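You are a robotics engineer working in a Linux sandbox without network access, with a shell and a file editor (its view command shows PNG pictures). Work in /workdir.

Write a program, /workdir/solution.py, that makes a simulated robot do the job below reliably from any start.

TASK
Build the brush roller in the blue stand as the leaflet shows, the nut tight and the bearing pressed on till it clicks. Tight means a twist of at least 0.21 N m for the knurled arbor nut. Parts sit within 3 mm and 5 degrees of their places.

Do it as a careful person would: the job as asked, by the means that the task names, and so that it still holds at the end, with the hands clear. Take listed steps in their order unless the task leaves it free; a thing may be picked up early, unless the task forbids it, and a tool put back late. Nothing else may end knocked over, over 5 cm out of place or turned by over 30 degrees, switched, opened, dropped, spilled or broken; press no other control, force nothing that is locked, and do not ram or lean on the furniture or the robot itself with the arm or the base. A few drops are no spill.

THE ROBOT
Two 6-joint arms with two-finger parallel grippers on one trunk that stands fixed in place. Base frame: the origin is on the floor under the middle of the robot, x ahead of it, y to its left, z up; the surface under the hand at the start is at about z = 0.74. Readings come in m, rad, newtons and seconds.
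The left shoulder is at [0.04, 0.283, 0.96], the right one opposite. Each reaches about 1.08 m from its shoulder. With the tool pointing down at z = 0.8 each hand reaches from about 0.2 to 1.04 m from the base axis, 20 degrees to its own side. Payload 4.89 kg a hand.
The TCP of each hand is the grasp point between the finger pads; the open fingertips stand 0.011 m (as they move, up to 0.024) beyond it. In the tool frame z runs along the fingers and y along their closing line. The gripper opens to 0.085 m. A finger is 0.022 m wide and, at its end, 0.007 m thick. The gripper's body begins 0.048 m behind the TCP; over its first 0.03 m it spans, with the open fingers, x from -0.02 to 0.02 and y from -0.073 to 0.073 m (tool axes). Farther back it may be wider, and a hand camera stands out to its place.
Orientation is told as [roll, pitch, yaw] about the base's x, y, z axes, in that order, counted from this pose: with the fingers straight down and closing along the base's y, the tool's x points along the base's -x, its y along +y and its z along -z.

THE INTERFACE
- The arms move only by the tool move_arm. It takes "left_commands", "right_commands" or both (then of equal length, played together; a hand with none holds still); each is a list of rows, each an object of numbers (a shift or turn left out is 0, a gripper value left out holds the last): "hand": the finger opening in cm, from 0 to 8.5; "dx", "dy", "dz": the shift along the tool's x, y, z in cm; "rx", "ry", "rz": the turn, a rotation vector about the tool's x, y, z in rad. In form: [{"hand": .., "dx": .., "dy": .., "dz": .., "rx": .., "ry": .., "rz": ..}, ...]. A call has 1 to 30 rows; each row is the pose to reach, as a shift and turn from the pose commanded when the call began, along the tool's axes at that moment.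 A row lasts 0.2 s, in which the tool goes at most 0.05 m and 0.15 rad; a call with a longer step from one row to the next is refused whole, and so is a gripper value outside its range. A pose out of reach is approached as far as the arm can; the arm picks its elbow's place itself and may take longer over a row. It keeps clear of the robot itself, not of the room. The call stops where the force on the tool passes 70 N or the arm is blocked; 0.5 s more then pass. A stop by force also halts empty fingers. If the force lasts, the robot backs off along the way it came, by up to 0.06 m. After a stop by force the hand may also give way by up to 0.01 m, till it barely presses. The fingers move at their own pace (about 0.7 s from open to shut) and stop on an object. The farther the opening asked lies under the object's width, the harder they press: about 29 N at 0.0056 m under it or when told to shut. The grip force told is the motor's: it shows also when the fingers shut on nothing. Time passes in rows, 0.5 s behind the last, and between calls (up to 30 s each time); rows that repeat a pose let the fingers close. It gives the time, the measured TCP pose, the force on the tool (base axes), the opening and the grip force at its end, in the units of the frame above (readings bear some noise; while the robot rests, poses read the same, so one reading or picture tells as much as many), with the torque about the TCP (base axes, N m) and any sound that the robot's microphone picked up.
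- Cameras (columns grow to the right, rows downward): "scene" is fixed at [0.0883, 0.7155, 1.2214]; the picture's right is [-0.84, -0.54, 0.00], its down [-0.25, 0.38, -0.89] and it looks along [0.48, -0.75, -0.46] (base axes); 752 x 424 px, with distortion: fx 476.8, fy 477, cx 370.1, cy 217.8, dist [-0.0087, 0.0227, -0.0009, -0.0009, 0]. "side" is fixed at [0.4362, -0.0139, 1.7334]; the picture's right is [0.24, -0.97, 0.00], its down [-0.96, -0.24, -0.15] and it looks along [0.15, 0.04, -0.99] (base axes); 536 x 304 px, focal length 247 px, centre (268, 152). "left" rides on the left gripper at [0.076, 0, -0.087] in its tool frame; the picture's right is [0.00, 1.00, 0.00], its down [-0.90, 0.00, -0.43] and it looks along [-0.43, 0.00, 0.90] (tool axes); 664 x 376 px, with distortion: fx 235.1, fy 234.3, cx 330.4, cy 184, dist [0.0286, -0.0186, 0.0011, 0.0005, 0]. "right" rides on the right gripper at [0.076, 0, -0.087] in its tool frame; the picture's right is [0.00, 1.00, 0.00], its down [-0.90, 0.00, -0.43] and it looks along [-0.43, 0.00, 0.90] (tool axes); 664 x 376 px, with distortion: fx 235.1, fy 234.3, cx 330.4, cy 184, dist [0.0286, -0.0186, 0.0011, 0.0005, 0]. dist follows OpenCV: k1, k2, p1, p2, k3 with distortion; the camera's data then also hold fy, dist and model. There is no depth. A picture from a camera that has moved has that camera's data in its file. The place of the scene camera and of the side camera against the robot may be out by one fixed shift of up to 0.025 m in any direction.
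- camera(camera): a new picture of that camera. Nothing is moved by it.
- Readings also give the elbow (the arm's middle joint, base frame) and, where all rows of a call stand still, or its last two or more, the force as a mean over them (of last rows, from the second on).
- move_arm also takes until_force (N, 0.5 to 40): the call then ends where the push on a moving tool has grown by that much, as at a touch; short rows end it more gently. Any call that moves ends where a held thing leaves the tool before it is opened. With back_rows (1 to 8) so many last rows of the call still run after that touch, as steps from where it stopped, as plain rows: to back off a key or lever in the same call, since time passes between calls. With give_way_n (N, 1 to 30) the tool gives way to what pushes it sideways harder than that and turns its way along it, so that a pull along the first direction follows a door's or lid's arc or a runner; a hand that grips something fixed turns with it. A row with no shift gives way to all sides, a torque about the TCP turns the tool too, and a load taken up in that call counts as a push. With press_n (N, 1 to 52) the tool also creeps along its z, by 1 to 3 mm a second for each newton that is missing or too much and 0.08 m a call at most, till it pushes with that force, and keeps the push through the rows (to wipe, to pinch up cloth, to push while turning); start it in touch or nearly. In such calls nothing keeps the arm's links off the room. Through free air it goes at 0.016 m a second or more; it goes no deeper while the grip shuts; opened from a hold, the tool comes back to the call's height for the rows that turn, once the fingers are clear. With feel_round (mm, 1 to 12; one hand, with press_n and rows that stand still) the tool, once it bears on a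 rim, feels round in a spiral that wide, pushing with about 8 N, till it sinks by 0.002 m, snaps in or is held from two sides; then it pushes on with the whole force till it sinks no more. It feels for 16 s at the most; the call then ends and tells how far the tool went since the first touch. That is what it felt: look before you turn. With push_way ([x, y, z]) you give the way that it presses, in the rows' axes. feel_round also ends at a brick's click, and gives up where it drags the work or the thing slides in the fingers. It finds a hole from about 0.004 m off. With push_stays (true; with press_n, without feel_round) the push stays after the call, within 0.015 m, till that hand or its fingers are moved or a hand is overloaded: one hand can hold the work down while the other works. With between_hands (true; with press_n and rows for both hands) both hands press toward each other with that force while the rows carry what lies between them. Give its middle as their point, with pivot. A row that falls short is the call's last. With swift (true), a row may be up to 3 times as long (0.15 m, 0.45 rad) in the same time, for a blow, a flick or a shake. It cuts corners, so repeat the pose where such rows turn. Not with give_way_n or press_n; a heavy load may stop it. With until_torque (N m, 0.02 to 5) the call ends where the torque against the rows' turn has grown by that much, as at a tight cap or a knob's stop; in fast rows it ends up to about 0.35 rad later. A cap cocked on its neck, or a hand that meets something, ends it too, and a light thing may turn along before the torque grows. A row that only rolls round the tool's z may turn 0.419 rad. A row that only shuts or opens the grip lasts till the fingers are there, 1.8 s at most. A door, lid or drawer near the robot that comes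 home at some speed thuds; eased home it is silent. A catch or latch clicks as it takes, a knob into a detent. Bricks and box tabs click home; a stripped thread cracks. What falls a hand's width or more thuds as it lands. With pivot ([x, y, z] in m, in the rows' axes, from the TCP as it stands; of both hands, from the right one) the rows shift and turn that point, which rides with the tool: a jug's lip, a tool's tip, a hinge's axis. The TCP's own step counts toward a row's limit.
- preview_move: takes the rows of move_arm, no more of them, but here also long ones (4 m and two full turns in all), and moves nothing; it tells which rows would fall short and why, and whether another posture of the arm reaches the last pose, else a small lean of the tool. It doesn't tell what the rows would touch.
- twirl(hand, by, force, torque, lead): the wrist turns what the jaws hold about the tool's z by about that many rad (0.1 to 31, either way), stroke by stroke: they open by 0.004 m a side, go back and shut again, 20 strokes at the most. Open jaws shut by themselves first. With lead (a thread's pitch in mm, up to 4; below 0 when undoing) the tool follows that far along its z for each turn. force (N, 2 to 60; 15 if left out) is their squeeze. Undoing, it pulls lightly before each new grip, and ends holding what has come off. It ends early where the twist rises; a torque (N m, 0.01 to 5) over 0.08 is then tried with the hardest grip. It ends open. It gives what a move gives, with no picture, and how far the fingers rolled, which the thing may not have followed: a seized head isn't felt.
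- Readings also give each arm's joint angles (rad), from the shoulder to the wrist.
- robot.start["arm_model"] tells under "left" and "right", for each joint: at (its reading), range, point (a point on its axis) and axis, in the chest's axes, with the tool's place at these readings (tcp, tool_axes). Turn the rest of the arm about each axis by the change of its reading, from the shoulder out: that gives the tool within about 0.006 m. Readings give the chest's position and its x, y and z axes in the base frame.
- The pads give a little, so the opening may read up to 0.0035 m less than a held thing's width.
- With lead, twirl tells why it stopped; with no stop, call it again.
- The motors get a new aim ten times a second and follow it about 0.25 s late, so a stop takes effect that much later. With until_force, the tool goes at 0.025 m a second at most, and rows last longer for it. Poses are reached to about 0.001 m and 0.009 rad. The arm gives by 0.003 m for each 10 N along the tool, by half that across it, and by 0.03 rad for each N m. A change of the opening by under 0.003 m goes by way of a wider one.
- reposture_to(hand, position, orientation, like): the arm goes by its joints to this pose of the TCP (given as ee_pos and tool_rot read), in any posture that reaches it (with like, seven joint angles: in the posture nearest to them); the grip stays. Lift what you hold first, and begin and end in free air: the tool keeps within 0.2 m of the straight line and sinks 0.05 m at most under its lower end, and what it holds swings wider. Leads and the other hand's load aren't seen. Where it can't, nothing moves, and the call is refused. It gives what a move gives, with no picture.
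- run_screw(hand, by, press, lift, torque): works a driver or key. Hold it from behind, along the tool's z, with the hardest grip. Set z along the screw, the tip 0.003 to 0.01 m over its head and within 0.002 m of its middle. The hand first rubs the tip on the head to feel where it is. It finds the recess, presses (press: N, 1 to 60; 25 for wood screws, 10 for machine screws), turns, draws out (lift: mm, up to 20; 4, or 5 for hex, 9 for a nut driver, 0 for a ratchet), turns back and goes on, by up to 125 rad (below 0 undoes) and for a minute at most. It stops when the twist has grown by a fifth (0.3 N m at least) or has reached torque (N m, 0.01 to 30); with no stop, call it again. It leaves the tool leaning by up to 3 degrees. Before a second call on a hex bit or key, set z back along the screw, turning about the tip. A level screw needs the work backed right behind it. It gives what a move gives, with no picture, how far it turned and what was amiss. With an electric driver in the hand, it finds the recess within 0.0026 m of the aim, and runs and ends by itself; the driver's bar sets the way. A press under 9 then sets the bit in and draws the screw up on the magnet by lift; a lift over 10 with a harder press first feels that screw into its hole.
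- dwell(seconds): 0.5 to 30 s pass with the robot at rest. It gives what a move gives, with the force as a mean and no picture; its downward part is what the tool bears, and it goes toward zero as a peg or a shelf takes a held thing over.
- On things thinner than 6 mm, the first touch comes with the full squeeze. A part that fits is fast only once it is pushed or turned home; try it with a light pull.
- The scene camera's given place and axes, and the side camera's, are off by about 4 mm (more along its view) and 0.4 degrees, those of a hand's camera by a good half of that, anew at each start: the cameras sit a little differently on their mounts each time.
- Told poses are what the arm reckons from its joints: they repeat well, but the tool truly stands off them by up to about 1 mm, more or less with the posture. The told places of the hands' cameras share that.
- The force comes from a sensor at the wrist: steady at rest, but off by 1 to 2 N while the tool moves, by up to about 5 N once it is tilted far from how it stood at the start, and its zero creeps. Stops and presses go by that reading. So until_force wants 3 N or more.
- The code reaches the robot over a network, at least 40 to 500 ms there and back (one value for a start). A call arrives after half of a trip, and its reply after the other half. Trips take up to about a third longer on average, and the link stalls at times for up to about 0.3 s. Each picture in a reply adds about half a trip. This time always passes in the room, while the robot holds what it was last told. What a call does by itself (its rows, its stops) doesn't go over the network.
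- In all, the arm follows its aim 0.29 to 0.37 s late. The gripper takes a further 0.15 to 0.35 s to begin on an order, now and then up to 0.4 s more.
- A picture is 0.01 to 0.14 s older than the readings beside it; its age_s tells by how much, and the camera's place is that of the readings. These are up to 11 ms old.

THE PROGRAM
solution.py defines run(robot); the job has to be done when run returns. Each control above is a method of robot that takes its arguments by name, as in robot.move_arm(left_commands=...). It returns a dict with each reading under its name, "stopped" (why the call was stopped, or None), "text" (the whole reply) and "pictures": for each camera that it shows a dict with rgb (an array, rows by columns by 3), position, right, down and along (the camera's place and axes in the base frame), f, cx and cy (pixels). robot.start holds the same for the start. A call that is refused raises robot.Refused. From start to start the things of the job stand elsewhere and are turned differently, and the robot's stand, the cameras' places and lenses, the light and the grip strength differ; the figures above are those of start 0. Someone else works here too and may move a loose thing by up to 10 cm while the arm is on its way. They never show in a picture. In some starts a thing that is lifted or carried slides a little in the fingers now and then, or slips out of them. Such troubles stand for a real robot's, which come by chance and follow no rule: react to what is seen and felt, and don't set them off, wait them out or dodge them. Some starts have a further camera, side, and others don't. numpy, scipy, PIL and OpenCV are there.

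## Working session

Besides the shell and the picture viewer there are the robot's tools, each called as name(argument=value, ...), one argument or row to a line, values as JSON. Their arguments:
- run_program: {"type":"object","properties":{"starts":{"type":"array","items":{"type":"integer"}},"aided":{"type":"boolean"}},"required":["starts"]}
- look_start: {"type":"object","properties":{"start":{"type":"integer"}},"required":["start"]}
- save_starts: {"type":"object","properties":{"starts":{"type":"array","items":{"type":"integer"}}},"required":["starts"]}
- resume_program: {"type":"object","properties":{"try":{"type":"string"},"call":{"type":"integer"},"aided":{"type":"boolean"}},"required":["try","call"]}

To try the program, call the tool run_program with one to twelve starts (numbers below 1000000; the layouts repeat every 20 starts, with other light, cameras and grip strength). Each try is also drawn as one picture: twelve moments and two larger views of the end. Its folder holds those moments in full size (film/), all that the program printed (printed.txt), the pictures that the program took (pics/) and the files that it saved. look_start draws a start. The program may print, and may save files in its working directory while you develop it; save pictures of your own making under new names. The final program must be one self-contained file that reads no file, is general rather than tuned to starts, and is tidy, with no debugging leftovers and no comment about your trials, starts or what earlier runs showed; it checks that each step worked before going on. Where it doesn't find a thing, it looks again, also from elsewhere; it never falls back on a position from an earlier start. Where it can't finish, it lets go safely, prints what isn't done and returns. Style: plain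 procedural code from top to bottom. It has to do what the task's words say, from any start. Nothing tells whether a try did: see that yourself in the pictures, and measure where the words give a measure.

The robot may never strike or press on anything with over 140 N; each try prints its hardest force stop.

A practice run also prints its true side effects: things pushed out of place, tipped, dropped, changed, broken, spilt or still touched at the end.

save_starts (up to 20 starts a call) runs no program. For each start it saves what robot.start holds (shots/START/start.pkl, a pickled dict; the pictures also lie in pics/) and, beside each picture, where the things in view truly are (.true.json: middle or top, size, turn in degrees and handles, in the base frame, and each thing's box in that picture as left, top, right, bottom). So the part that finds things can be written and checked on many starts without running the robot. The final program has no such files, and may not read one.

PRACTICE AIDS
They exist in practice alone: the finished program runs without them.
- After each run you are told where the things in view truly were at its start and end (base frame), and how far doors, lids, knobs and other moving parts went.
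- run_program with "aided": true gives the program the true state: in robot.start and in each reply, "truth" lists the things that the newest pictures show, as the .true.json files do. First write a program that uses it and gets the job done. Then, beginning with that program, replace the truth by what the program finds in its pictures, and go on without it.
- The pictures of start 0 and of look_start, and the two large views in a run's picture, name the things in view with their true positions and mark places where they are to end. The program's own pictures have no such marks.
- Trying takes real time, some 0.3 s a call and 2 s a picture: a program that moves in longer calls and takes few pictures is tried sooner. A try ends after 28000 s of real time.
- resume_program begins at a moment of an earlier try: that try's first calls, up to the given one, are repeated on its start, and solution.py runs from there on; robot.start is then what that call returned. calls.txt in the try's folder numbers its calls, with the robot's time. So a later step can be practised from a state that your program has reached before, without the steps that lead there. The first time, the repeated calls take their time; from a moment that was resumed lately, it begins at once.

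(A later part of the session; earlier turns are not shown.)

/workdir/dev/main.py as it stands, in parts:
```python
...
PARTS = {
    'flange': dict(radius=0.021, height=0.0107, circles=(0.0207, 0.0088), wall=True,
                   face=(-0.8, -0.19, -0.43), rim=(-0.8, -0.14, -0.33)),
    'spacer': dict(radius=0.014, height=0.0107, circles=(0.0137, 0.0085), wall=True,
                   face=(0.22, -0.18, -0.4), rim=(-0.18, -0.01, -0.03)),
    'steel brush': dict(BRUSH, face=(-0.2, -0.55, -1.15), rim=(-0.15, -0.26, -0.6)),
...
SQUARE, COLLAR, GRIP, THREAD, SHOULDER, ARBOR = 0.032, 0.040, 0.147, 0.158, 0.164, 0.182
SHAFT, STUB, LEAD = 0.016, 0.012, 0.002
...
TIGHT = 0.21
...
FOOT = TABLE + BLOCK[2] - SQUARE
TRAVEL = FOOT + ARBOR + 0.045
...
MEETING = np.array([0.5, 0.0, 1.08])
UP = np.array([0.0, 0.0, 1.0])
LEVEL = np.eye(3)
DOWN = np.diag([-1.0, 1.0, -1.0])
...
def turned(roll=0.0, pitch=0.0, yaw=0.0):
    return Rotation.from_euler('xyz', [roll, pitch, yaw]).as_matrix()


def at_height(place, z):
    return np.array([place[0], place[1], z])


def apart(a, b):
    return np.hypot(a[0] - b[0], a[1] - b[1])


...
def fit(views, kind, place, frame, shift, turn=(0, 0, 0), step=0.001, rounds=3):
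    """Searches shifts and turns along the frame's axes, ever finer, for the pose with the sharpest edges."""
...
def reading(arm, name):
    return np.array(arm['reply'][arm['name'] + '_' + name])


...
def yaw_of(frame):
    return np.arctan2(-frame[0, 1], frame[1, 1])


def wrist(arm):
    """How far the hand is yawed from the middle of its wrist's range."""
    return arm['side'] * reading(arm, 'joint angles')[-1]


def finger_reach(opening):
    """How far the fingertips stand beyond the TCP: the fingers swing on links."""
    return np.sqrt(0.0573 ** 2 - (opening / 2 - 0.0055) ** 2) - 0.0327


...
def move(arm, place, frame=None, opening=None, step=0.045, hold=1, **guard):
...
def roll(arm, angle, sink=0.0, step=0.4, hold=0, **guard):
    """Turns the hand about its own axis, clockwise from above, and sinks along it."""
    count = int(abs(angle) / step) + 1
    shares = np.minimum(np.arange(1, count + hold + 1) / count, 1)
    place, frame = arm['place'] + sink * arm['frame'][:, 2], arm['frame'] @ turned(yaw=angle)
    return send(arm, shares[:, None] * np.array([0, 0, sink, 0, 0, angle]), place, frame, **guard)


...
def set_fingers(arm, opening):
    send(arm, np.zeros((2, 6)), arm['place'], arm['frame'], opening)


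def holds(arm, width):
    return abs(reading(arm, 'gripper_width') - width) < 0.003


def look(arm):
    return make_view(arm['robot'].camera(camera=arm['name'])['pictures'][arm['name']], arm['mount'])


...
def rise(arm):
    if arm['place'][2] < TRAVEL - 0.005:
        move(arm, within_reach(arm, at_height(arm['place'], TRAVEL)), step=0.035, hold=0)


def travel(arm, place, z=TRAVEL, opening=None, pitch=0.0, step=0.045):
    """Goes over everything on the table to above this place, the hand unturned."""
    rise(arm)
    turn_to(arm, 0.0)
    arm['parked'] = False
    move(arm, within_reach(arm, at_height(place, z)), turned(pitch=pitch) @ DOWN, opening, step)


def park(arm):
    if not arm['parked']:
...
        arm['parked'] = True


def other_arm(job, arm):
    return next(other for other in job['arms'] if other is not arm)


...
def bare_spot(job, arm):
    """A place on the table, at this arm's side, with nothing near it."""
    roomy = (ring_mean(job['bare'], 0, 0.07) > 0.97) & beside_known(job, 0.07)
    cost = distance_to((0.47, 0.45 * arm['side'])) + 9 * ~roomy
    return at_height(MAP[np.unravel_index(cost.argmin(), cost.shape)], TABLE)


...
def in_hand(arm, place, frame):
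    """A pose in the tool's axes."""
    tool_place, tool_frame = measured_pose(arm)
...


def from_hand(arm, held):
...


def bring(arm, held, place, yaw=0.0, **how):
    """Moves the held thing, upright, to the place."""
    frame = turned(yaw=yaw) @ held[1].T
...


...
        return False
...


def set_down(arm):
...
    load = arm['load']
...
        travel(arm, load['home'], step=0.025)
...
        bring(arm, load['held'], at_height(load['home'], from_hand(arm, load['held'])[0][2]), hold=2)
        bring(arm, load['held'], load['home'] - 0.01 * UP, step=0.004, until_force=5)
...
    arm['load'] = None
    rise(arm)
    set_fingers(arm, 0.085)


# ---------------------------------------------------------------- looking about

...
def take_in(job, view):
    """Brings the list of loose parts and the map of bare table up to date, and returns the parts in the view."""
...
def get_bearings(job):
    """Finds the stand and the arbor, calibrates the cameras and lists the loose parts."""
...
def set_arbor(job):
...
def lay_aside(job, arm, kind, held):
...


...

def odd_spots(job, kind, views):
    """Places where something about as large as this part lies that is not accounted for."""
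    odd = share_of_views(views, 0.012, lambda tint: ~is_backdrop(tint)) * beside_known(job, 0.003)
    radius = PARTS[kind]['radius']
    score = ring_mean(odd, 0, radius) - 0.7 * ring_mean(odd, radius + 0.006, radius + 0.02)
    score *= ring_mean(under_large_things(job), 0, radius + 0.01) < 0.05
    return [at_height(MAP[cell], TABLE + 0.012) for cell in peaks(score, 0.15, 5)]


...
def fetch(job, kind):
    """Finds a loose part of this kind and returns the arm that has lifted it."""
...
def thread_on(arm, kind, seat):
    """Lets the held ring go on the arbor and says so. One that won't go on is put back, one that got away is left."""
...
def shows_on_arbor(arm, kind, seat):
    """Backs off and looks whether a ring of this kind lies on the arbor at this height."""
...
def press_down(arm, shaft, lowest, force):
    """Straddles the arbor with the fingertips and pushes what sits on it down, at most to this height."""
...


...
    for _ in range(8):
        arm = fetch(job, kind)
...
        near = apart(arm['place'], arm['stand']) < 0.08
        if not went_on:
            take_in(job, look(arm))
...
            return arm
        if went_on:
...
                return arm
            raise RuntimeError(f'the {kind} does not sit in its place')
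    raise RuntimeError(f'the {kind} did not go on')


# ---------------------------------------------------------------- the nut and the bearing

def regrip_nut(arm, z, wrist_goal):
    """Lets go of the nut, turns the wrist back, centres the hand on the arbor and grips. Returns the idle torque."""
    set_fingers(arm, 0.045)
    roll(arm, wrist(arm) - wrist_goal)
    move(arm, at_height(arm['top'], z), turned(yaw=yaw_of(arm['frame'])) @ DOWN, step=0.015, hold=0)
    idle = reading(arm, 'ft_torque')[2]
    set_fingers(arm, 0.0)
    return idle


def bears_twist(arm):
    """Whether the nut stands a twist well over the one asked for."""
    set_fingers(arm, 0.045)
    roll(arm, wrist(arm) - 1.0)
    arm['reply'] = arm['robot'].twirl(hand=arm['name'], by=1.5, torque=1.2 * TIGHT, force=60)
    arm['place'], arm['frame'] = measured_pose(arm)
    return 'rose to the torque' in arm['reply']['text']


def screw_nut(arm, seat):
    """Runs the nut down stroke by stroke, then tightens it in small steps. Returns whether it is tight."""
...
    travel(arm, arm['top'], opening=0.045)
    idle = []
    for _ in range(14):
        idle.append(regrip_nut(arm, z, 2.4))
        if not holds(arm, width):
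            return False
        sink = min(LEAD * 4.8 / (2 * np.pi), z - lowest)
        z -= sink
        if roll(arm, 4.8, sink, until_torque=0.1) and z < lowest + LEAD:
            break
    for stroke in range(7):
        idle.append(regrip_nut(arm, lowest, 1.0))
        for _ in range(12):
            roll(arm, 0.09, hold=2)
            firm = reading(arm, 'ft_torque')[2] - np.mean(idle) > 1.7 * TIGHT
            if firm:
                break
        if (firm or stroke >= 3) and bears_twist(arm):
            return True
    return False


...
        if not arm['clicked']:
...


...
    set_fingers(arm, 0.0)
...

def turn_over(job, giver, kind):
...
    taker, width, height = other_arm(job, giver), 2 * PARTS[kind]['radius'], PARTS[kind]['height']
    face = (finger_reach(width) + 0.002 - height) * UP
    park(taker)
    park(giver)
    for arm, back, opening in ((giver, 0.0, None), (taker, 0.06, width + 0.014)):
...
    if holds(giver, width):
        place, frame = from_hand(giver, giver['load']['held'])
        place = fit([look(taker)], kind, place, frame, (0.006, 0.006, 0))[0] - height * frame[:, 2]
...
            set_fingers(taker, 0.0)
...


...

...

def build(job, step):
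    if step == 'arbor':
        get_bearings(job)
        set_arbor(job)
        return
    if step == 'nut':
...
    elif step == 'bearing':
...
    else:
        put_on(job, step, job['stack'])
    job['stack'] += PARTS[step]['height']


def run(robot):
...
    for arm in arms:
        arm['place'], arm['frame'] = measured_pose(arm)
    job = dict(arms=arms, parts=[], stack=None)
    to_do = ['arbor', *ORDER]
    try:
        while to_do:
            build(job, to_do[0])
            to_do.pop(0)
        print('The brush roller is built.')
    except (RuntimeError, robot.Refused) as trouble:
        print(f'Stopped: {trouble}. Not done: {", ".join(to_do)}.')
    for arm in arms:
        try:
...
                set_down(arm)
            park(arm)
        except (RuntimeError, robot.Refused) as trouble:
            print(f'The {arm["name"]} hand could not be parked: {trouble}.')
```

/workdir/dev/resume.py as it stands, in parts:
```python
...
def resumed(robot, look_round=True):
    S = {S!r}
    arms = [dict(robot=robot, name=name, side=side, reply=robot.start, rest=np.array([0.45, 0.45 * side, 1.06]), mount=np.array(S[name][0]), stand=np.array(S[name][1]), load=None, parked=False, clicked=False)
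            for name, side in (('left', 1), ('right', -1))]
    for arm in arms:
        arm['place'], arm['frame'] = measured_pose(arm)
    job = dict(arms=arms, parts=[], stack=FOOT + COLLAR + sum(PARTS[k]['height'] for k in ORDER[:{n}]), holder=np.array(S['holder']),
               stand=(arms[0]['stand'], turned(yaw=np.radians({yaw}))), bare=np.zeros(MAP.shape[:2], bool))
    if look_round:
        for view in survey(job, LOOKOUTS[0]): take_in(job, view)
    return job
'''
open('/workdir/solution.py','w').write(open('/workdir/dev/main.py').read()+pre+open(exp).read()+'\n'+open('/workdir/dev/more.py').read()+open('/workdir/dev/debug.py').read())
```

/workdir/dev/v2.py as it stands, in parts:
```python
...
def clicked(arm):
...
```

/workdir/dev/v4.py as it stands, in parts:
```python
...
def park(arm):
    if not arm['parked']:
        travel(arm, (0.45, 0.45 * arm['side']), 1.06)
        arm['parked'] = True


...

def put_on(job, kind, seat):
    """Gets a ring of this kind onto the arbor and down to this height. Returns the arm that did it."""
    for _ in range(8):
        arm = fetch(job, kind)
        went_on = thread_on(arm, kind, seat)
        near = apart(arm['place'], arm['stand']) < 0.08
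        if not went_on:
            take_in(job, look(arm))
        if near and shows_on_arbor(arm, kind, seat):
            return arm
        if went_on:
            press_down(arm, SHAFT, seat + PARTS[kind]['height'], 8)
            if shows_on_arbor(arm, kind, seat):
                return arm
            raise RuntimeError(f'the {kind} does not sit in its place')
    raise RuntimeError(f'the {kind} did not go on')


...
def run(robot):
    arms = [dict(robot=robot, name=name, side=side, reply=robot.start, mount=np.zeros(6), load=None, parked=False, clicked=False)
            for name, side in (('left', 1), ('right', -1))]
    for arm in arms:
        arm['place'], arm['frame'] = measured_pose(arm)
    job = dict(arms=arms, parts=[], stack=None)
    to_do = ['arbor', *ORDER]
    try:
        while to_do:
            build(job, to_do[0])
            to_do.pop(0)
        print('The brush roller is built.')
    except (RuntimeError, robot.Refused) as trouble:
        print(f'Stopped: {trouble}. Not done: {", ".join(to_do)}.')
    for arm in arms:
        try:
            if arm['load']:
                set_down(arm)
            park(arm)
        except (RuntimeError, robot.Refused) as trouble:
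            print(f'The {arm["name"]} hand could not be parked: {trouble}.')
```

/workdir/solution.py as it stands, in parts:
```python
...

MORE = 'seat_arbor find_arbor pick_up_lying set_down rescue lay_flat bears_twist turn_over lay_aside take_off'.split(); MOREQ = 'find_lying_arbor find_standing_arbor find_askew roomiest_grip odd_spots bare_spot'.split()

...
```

View /tmp/m.png

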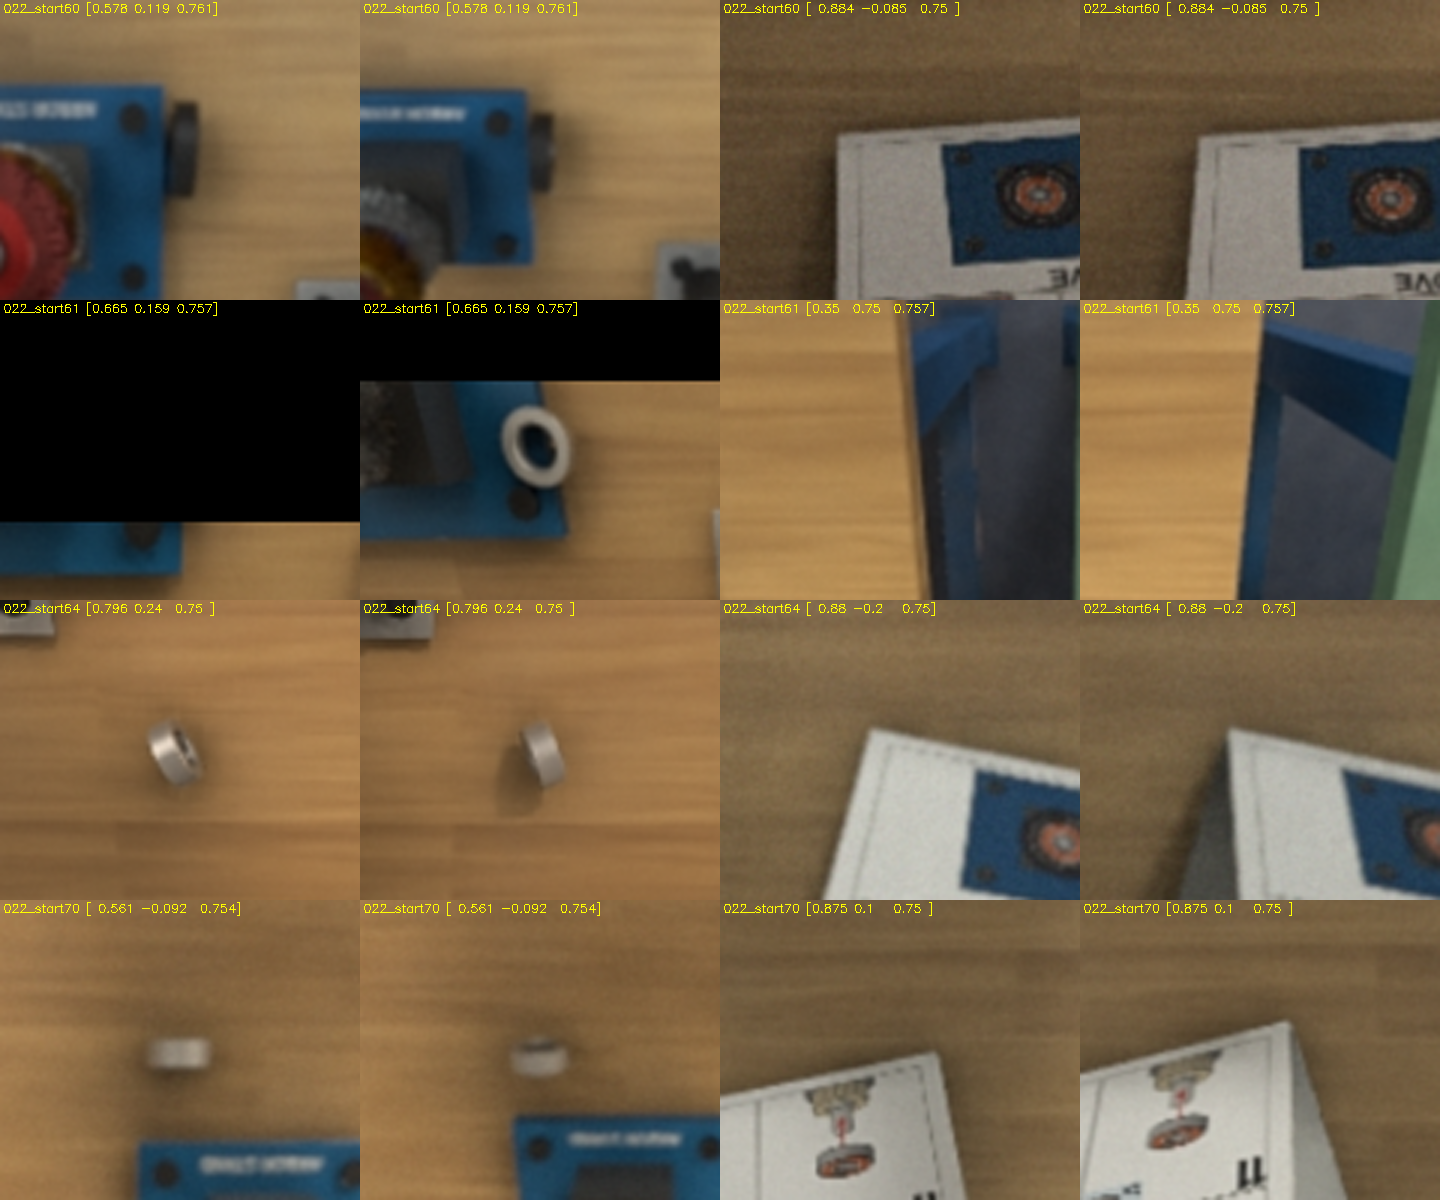

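```bash
cd /workdir && cp dev/main.py dev/v4.py && python3 - <<'EOF'
s=open('dev/main.py').read()
def rep(old,new):
    global s
    assert s.count(old)==1,(s.count(old),old)
    s=s.replace(old,new)
def between(a,b,new):
    global s
    i=s.index(a); j=s.index(b,i)
    s=s[:i]+new+s[j:]

# safe let-go
between("def set_down(arm):","# ---------------------------------------------------------------- looking about",'''def carries(arm):
    """Whether the hand still has its load. Over the stand, fingers that lost a ring may have shut on the arbor."""
    if not arm['load'] or holds(arm, 0.0):
        return False
    return holds(arm, arm['load']['width']) or apart(arm['place'], arm['stand']) > 0.02


def set_down(arm):
    """Sets what the hand still holds down at its home, lets go and rises."""
    load = arm['load']
    if carries(arm):
        travel(arm, load['home'], step=0.025)
    if carries(arm):
        bring(arm, load['held'], at_height(load['home'], from_hand(arm, load['held'])[0][2]), hold=2)
        bring(arm, load['held'], load['home'] - 0.01 * UP, step=0.004, until_force=5)
    set_fingers(arm, min(reading(arm, 'gripper_width') + 0.014, 0.085))
    arm['load'] = None
    rise(arm)
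    set_fingers(arm, 0.085)


''')

# parking place
rep("""        travel(arm, (0.45, 0.45 * arm['side']), 1.06)
        arm['parked'] = True
""","""        travel(arm, arm['rest'], arm['rest'][2])
        arm['parked'] = True
""")

# turn_over moves to the nut section
between("def turn_over(job, giver, kind):","def odd_spots(","")

between("def put_on(job, kind, seat):","# ---------------------------------------------------------------- the nut and the bearing",'''def put_on(job, kind, *seats):
    """Gets a ring of this kind onto the arbor and down to one of these heights. Returns the arm that did it."""
    for _ in range(8):
        arm = fetch(job, kind)
        went_on = thread_on(arm, kind, seats[0])
        near = apart(arm['place'], arm['stand']) < 0.08
        if not went_on:
            take_in(job, look(arm))
        if near and any(shows_on_arbor(arm, kind, seat) for seat in seats):
            return arm
        if went_on:
            press_down(arm, SHAFT, seats[0] + PARTS[kind]['height'], 8)
            if shows_on_arbor(arm, kind, seats[0]):
                return arm
            raise RuntimeError(f'the {kind} does not sit in its place')
    raise RuntimeError(f'the {kind} did not go on')


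''')

between("def regrip_nut(","def bears_twist(",'''def regrip_nut(arm, z, wrist_goal):
    """Lets go of the nut, turns the wrist back, centres the hand on the arbor and grips. Returns the idle torque."""
    set_fingers(arm, 0.045)
    roll(arm, wrist(arm) - wrist_goal)
    move(arm, at_height(arm['top'], z), turned(yaw=yaw_of(arm['frame'])) @ DOWN, step=0.015, hold=0)
    idle = reading(arm, 'ft_torque')[2]
    set_fingers(arm, 0.0)
    return idle


''')

between("def screw_nut(","def build(job, step):",'''def screw_nut(arm, seat):
    """Runs the nut down stroke by stroke, then tightens it in small steps. Returns whether it is tight."""
    width = 2 * PARTS['nut']['radius']
    z, lowest = (level + 0.0025 + finger_reach(width) for level in (FOOT + THREAD, seat))
    travel(arm, arm['top'], opening=0.045)
    idle = []
    for _ in range(14):
        idle.append(regrip_nut(arm, z, 2.4))
        if not holds(arm, width):
            return False
        sink = min(LEAD * 4.8 / (2 * np.pi), z - lowest)
        z -= sink
        if roll(arm, 4.8, sink, until_torque=0.1) and z < lowest + LEAD:
            break
    for stroke in range(7):
        idle.append(regrip_nut(arm, lowest, 1.0))
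        for _ in range(12):
            roll(arm, 0.09, hold=2)
            firm = reading(arm, 'ft_torque')[2] - np.mean(idle) > 1.7 * TIGHT
            if firm:
                break
        if (firm or stroke >= 3) and bears_twist(arm):
            return True
    return False


def click_bearing(arm, seat):
    """Presses the bearing on, harder if need be. Returns whether it has clicked."""
    for force in (15, 25, 35):
        if not arm['clicked']:
            press_down(arm, STUB, seat + PARTS['bearing']['height'] - 0.025, force)
    return arm['clicked']


def pull_off(job, arm, kind, seat):
    """Tries the ring on the arbor with a light pull. Returns whether it has come off and is in the hand."""
    width, height = 2 * PARTS[kind]['radius'], PARTS[kind]['height']
    place = at_height(arm['top'], seat + 0.0025 + finger_reach(width))
    travel(arm, place, opening=width + 0.012)
    move(arm, place, step=0.004, until_force=6)
    set_fingers(arm, 0.0)
    held = in_hand(arm, at_height(place, seat + height), LEVEL)[0] * [1, 0, 1], DOWN
    if holds(arm, width) and not move(arm, at_height(place, TRAVEL), step=0.002, until_force=5):
        arm['load'] = dict(held=held, home=bare_spot(job, arm) + height * UP, width=width)
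        return True
    move(arm, place, opening=width + 0.012, step=0.01)
    return False


def turn_over(job, giver, kind):
    """Passes the held ring face to face to the other hand, which lays it on the table the other side up."""
    taker, width, height = other_arm(job, giver), 2 * PARTS[kind]['radius'], PARTS[kind]['height']
    face = (finger_reach(width) + 0.002 - height) * UP
    park(taker)
    park(giver)
    for arm, back, opening in ((giver, 0.0, None), (taker, 0.06, width + 0.014)):
        frame = Rotation.from_rotvec(-arm['side'] * np.pi / np.sqrt(8) * np.array([1, 1, 0])).as_matrix() @ DOWN
        move(arm, MEETING - frame @ (face + (height / 2 + back) * UP), frame, opening, step=0.025)
    if holds(giver, width):
        place, frame = from_hand(giver, giver['load']['held'])
        place = fit([look(taker)], kind, place, frame, (0.006, 0.006, 0))[0] - height * frame[:, 2]
        move(taker, place - taker['frame'] @ (face + 0.03 * UP))
        if not move(taker, place - taker['frame'] @ face, step=0.004, until_force=5):
            set_fingers(taker, 0.0)
    free, holder = (giver, taker) if holds(taker, width) else (taker, giver)
    set_fingers(free, width + 0.014)
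    move(free, free['place'] - 0.05 * free['frame'][:, 2], step=0.01)
    held, giver['load'] = (face, DOWN) if holder is taker else giver['load']['held'], None
    for arm in (free, holder):
        move(arm, arm['rest'], DOWN, step=0.025)
    lay_aside(job, holder, kind, held)


def fasten(job, kind, seats, make_fast):
    """Puts the nut or the bearing on and makes it fast. They take hold one side up only, and both sides look alike."""
    for _ in range(4):
        for arm in job['arms']:
            arm['clicked'] = False
        arm = put_on(job, kind, *seats)
        fast = make_fast(arm, seats[-1])
        set_fingers(arm, 0.05)
        if fast and shows_on_arbor(arm, kind, seats[-1]):
            return
        if not pull_off(job, arm, kind, seats[-1]):
            break
        turn_over(job, arm, kind)
    raise RuntimeError(f'the {kind} could not be made fast')


''')

between("def build(job, step):","def run(robot):",'''# ---------------------------------------------------------------- the job

def build(job, step):
    if step == 'arbor':
        get_bearings(job)
        set_arbor(job)
        return
    if step == 'nut':
        fasten(job, step, (FOOT + THREAD, job['stack']), screw_nut)
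    elif step == 'bearing':
        fasten(job, step, (FOOT + SHOULDER,), click_bearing)
    else:
        put_on(job, step, job['stack'])
    job['stack'] += PARTS[step]['height']


''')
rep("""    arms = [dict(robot=robot, name=name, side=side, reply=robot.start, mount=np.zeros(6), load=None, parked=False, clicked=False)
            for name, side in (('left', 1), ('right', -1))]
""","""    arms = [dict(robot=robot, name=name, side=side, reply=robot.start, rest=np.array([0.45, 0.45 * side, 1.06]),
                 mount=np.zeros(6), load=None, parked=False, clicked=False) for name, side in (('left', 1), ('right', -1))]
""")
rep("""            if arm['load']:
                set_down(arm)
            park(arm)
""","""            if arm['load'] or reading(arm, 'gripper_force') > 10:
                set_down(arm)
            park(arm)
""")
open('dev/main.py','w').write(s)
r=open('dev/resume.py').read().replace("reply=robot.start, mount","reply=robot.start, rest=np.array([0.45, 0.45 * side, 1.06]), mount")
open('dev/resume.py','w').write(r)
EOF
sed -i "s/turn_over lay_aside take_off'/turn_over lay_aside pull_off fasten click_bearing'/" dev/more.py; cat dev/more.py; grep -c "press_down (.* 25)" runs/01[57]*/log.txt runs/022*/log.txt | grep -v ":0"; cat dev/t_odd.py dev/drops.py
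```

```text
MORE = 'seat_arbor find_arbor pick_up_lying set_down rescue lay_flat bears_twist turn_over lay_aside pull_off fasten click_bearing'.split(); MOREQ = 'find_lying_arbor find_standing_arbor find_askew roomiest_grip odd_spots bare_spot'.split()
import sys,time; sys.path.insert(0,'/workdir/dev')
from drops import *; from show import *
from main import *
np.set_printoptions(precision=1,suppress=True,linewidth=200)
def is_backdrop(tint): return is_wood(tint) | is_blue(tint)
def hidden(job, view, place):
    sight = np.linspace(place, view['eye'], 60)
    return ((np.hypot(*(sight - job['stand'][0])[:, :2].T) < 0.03) & (sight[:, 2] < FOOT + ARBOR)).any()
def face_miss(views, kind, place, frame):
    part=PARTS[kind]; out=[]
    for view in views:
        eye=frame.T@(view['eye']-place); 
        if abs(eye[2])<0.5*np.linalg.norm(eye): continue
        pts=place+arc(0.0112,0.0 if eye[2]>0 else -part['height'])@frame.T
        t=sample(view['tint'],project(view,pts)); t[...,0]=part['face'][0]+0.4*(t[...,0]-part['face'][0])
        out.append(np.minimum(colour_miss(t,kind,'face'),20).mean())
    return np.mean(out) if out else 20
def pose_of(views, kind, spot):
    out=[]; h=PARTS[kind]['height']
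    for tilt, count, span in ((0,1,2),(0.4,6,2),(0.8,10,2),(np.pi/2,8,1)):
        for yaw in np.arange(count)*span*np.pi/count:
            frame=turned(pitch=tilt,yaw=yaw)
            p,f,s=fit(views,kind,at_height(spot,TABLE+0.017)+h/2*frame[:,2],frame,(0.012,0.012,0.012),step=0.002,rounds=1)
            out.append((s,p,f))
    out.sort(key=lambda o:-o[0]); res=[]
    for s,p,f in out[:4]:
        p,f,s=fit(views,kind,p,f,(0.002,0.002,0.002),(0.24,0.24,0),step=0.002,rounds=2)
        res.append((s,p,f,face_miss(views,kind,p,f)))
    return max(res,key=lambda o:o[0]-0.1*o[3])
def candidates(job, kind, views):
    odd = 1 - share_of_views(views, 0.012, is_backdrop)
    odd *= share_of_views(views, 0.012, lambda t: True)
    stand,frame=job['stand']
    for x,y,r in [(*stand[:2],0.034),(*job['holder'][:2],0.028)]+[(*p['place'][:2],PARTS[p['kind']]['radius']+0.003) for p in job['parts']]:
        odd *= np.hypot(MAP[...,0]-x,MAP[...,1]-y)>r
    R=PARTS[kind]['radius']
    score=ring_mean(odd,0,R)-0.7*ring_mean(odd,R+0.006,R+0.02)
    return [(MAP[c],score[c]) for c in peaks(score,0.15,12)]
if __name__=='__main__':
  ims=[]
  for d in drops():
    c=d['centre']; kind=d['kind']; odd=min(d['tilt'],180-d['tilt'])>3 or c[2]-TABLE>PARTS[kind]['height']/2+0.002
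    if not(odd and c[2]>0.7): continue
    V=[view(p) for p in d['pics']]
    job=dict(stand=(d['stand'],turned(yaw=d['yaw'])),holder=d['holder'],stack=d['stack'],parts=[],bare=np.zeros(MAP.shape[:2],bool))
    for v in V: take_in(job,v)
    flat=[p for p in job['parts'] if p['kind']==kind and apart(p['place'],c)<0.02]
    job['parts']=[p for p in job['parts'] if all(p is not q for q in flat)]
    C=candidates(job,kind,V); t=time.time(); line=[]
    for k,(spot,sc) in enumerate(C[:6]+[x for x in C[6:] if apart(x[0],c)<0.02]):
        spot=at_height(spot,TABLE+0.012)
        vs=[v for v in V if in_sight(v,spot+arc(0.015,0)).all() and not hidden(job,v,spot)]
        if not vs: line.append('-'); continue
        s,p,f,m=pose_of(vs,kind,spot); mid=p-f[:,2]*PARTS[kind]['height']/2
        true=apart(spot,c)<0.02
        line.append(('*%d %s t%.0f '%(k,(mid-c)*1000,np.degrees(np.arccos(abs(f[2,2])))) if true else '')+'%.2f:%.1f/%.0f/%d'%(sc,s,m,len(vs)))
        if true: ims.append(overlay(project,vs[0],load([q for q,v in zip(d['pics'],V) if v is vs[0]][0])['rgb'],p+outline(kind,f.T@(vs[0]['eye']-p))@f.T,half=32,scale=4,text=d['run'][-2:]+kind))
    print(d['run'][-2:],kind,'t%d'%d['tilt'],'FLAT' if flat else '',' | '.join(line),'%.0fs'%(time.time()-t),flush=True)
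  sheet(ims,5)
import sys; sys.path.insert(0,'/workdir/dev')
from runlog import *
def drops(pattern='019*'):
    for path in sorted(glob.glob('/workdir/runs/'+pattern)):
        run=path.split('/')[-1]; L=open(path+'/log.txt').read().split('\n'); P={p['n']:p for p in pics(run)}
        for i,l in enumerate(L):
            if ' DROP ' in l:
                m=re.search(r'DROP (.*?) (slow|holder|carry) stack (\S+) stand \[(.*?)\] R\[(.*?)\] holder \[(.*?)\]',l)
                key=m[1].split()[0]; T=None; ps=[]
                for k in L[i+1:]:
                    if 'DROPEND' in k: break
                    t=re.search(r'TRUTH (.*?) \[(.*?)\] yaw \S+ tilt (\S+)',k)
                    if t and key in t[1]: T=(nums(t[2]),float(t[3]))
                    n=re.search(r'#(\d+) PIC',k)
                    if n: ps.append(P[int(n[1])])
                if T: yield dict(run=run,kind=m[1],mode=m[2],stack=float(m[3]),stand=nums(m[4])/1000,yaw=np.radians(nums(m[5])[2]),holder=nums(m[6])/1000,centre=T[0],tilt=T[1],pics=ps)
```

```bash
cd /workdir && python3 -m py_compile dev/main.py && cat > dev/exp_flipn.py <<'EOF'

def run(robot):
    job = resumed(robot)
    try:
        build(job, 'nut')
        turn_over(job, fetch(job, 'bearing'), 'bearing')
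        build(job, 'bearing')
        print('built')
    except RuntimeError as e: print(e)
    for arm in job['arms']:
        if arm['load'] or reading(arm, 'gripper_force') > 10: set_down(arm)
        park(arm)
EOF
python3 dev/resume.py 022_start69 7 dev/exp_flipn.py && python3 -m py_compile solution.py; rm -rf __pycache__; grep -n "def fasten\|def pull_off\|def turn_over\|def carries" solution.py
```

```text
624:def carries(arm):
1128:def pull_off(job, arm, kind, seat):
1143:def turn_over(job, giver, kind):
1167:def fasten(job, kind, seats, make_fast):
```

resume_program(
  try="022_start69",
  call=305,
  aided=true,
)

```text
start 69: the program ran to its end; ended at 1127 s after 237 calls; force stops 0; side effects: none; picture: runs/024_start69/film.png
truly, at the start (base frame, m): arbor middle [0.72, 0.21, 0.839], turned -78.0 degrees; arbor flange middle [0.627, 0.292, 0.745], turned 161.0 degrees; steel wheel brush middle [0.54, -0.266, 0.75], turned 65.0 degrees; spacer ring middle [0.818, 0.056, 0.745], turned -158.0 degrees; brass wheel brush middle [0.498, 0.09, 0.75], turned 120.0 degrees; spacer ring middle [0.584, 0.226, 0.745], turned 75.0 degrees; nylon wheel brush middle [0.793, -0.113, 0.75], turned -86.0 degrees; arbor flange middle [0.866, 0.338, 0.745], turned 128.0 degrees; knurled arbor nut middle [0.647, -0.178, 0.747], turned 124.0 degrees; ball bearing middle [0.726, -0.034, 0.745], turned -156.0 degrees
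truly, at the end (base frame, m): arbor middle [0.65, 0.05, 0.849], turned -90.0 degrees; arbor flange middle [0.649, 0.05, 0.803], turned 113.0 degrees; steel wheel brush middle [0.65, 0.05, 0.819], turned 52.0 degrees; spacer ring middle [0.65, 0.05, 0.835], turned -173.0 degrees; brass wheel brush middle [0.65, 0.05, 0.851], turned 38.0 degrees; spacer ring middle [0.65, 0.05, 0.867], turned 127.0 degrees; nylon wheel brush middle [0.65, 0.05, 0.882], turned -79.0 degrees; arbor flange middle [0.65, 0.05, 0.898], turned 40.0 degrees; knurled arbor nut middle [0.65, 0.05, 0.911], turned 50.0 degrees; ball bearing middle [0.65, 0.05, 0.927], turned 100.0 degrees
built
sim time 1127.4
```

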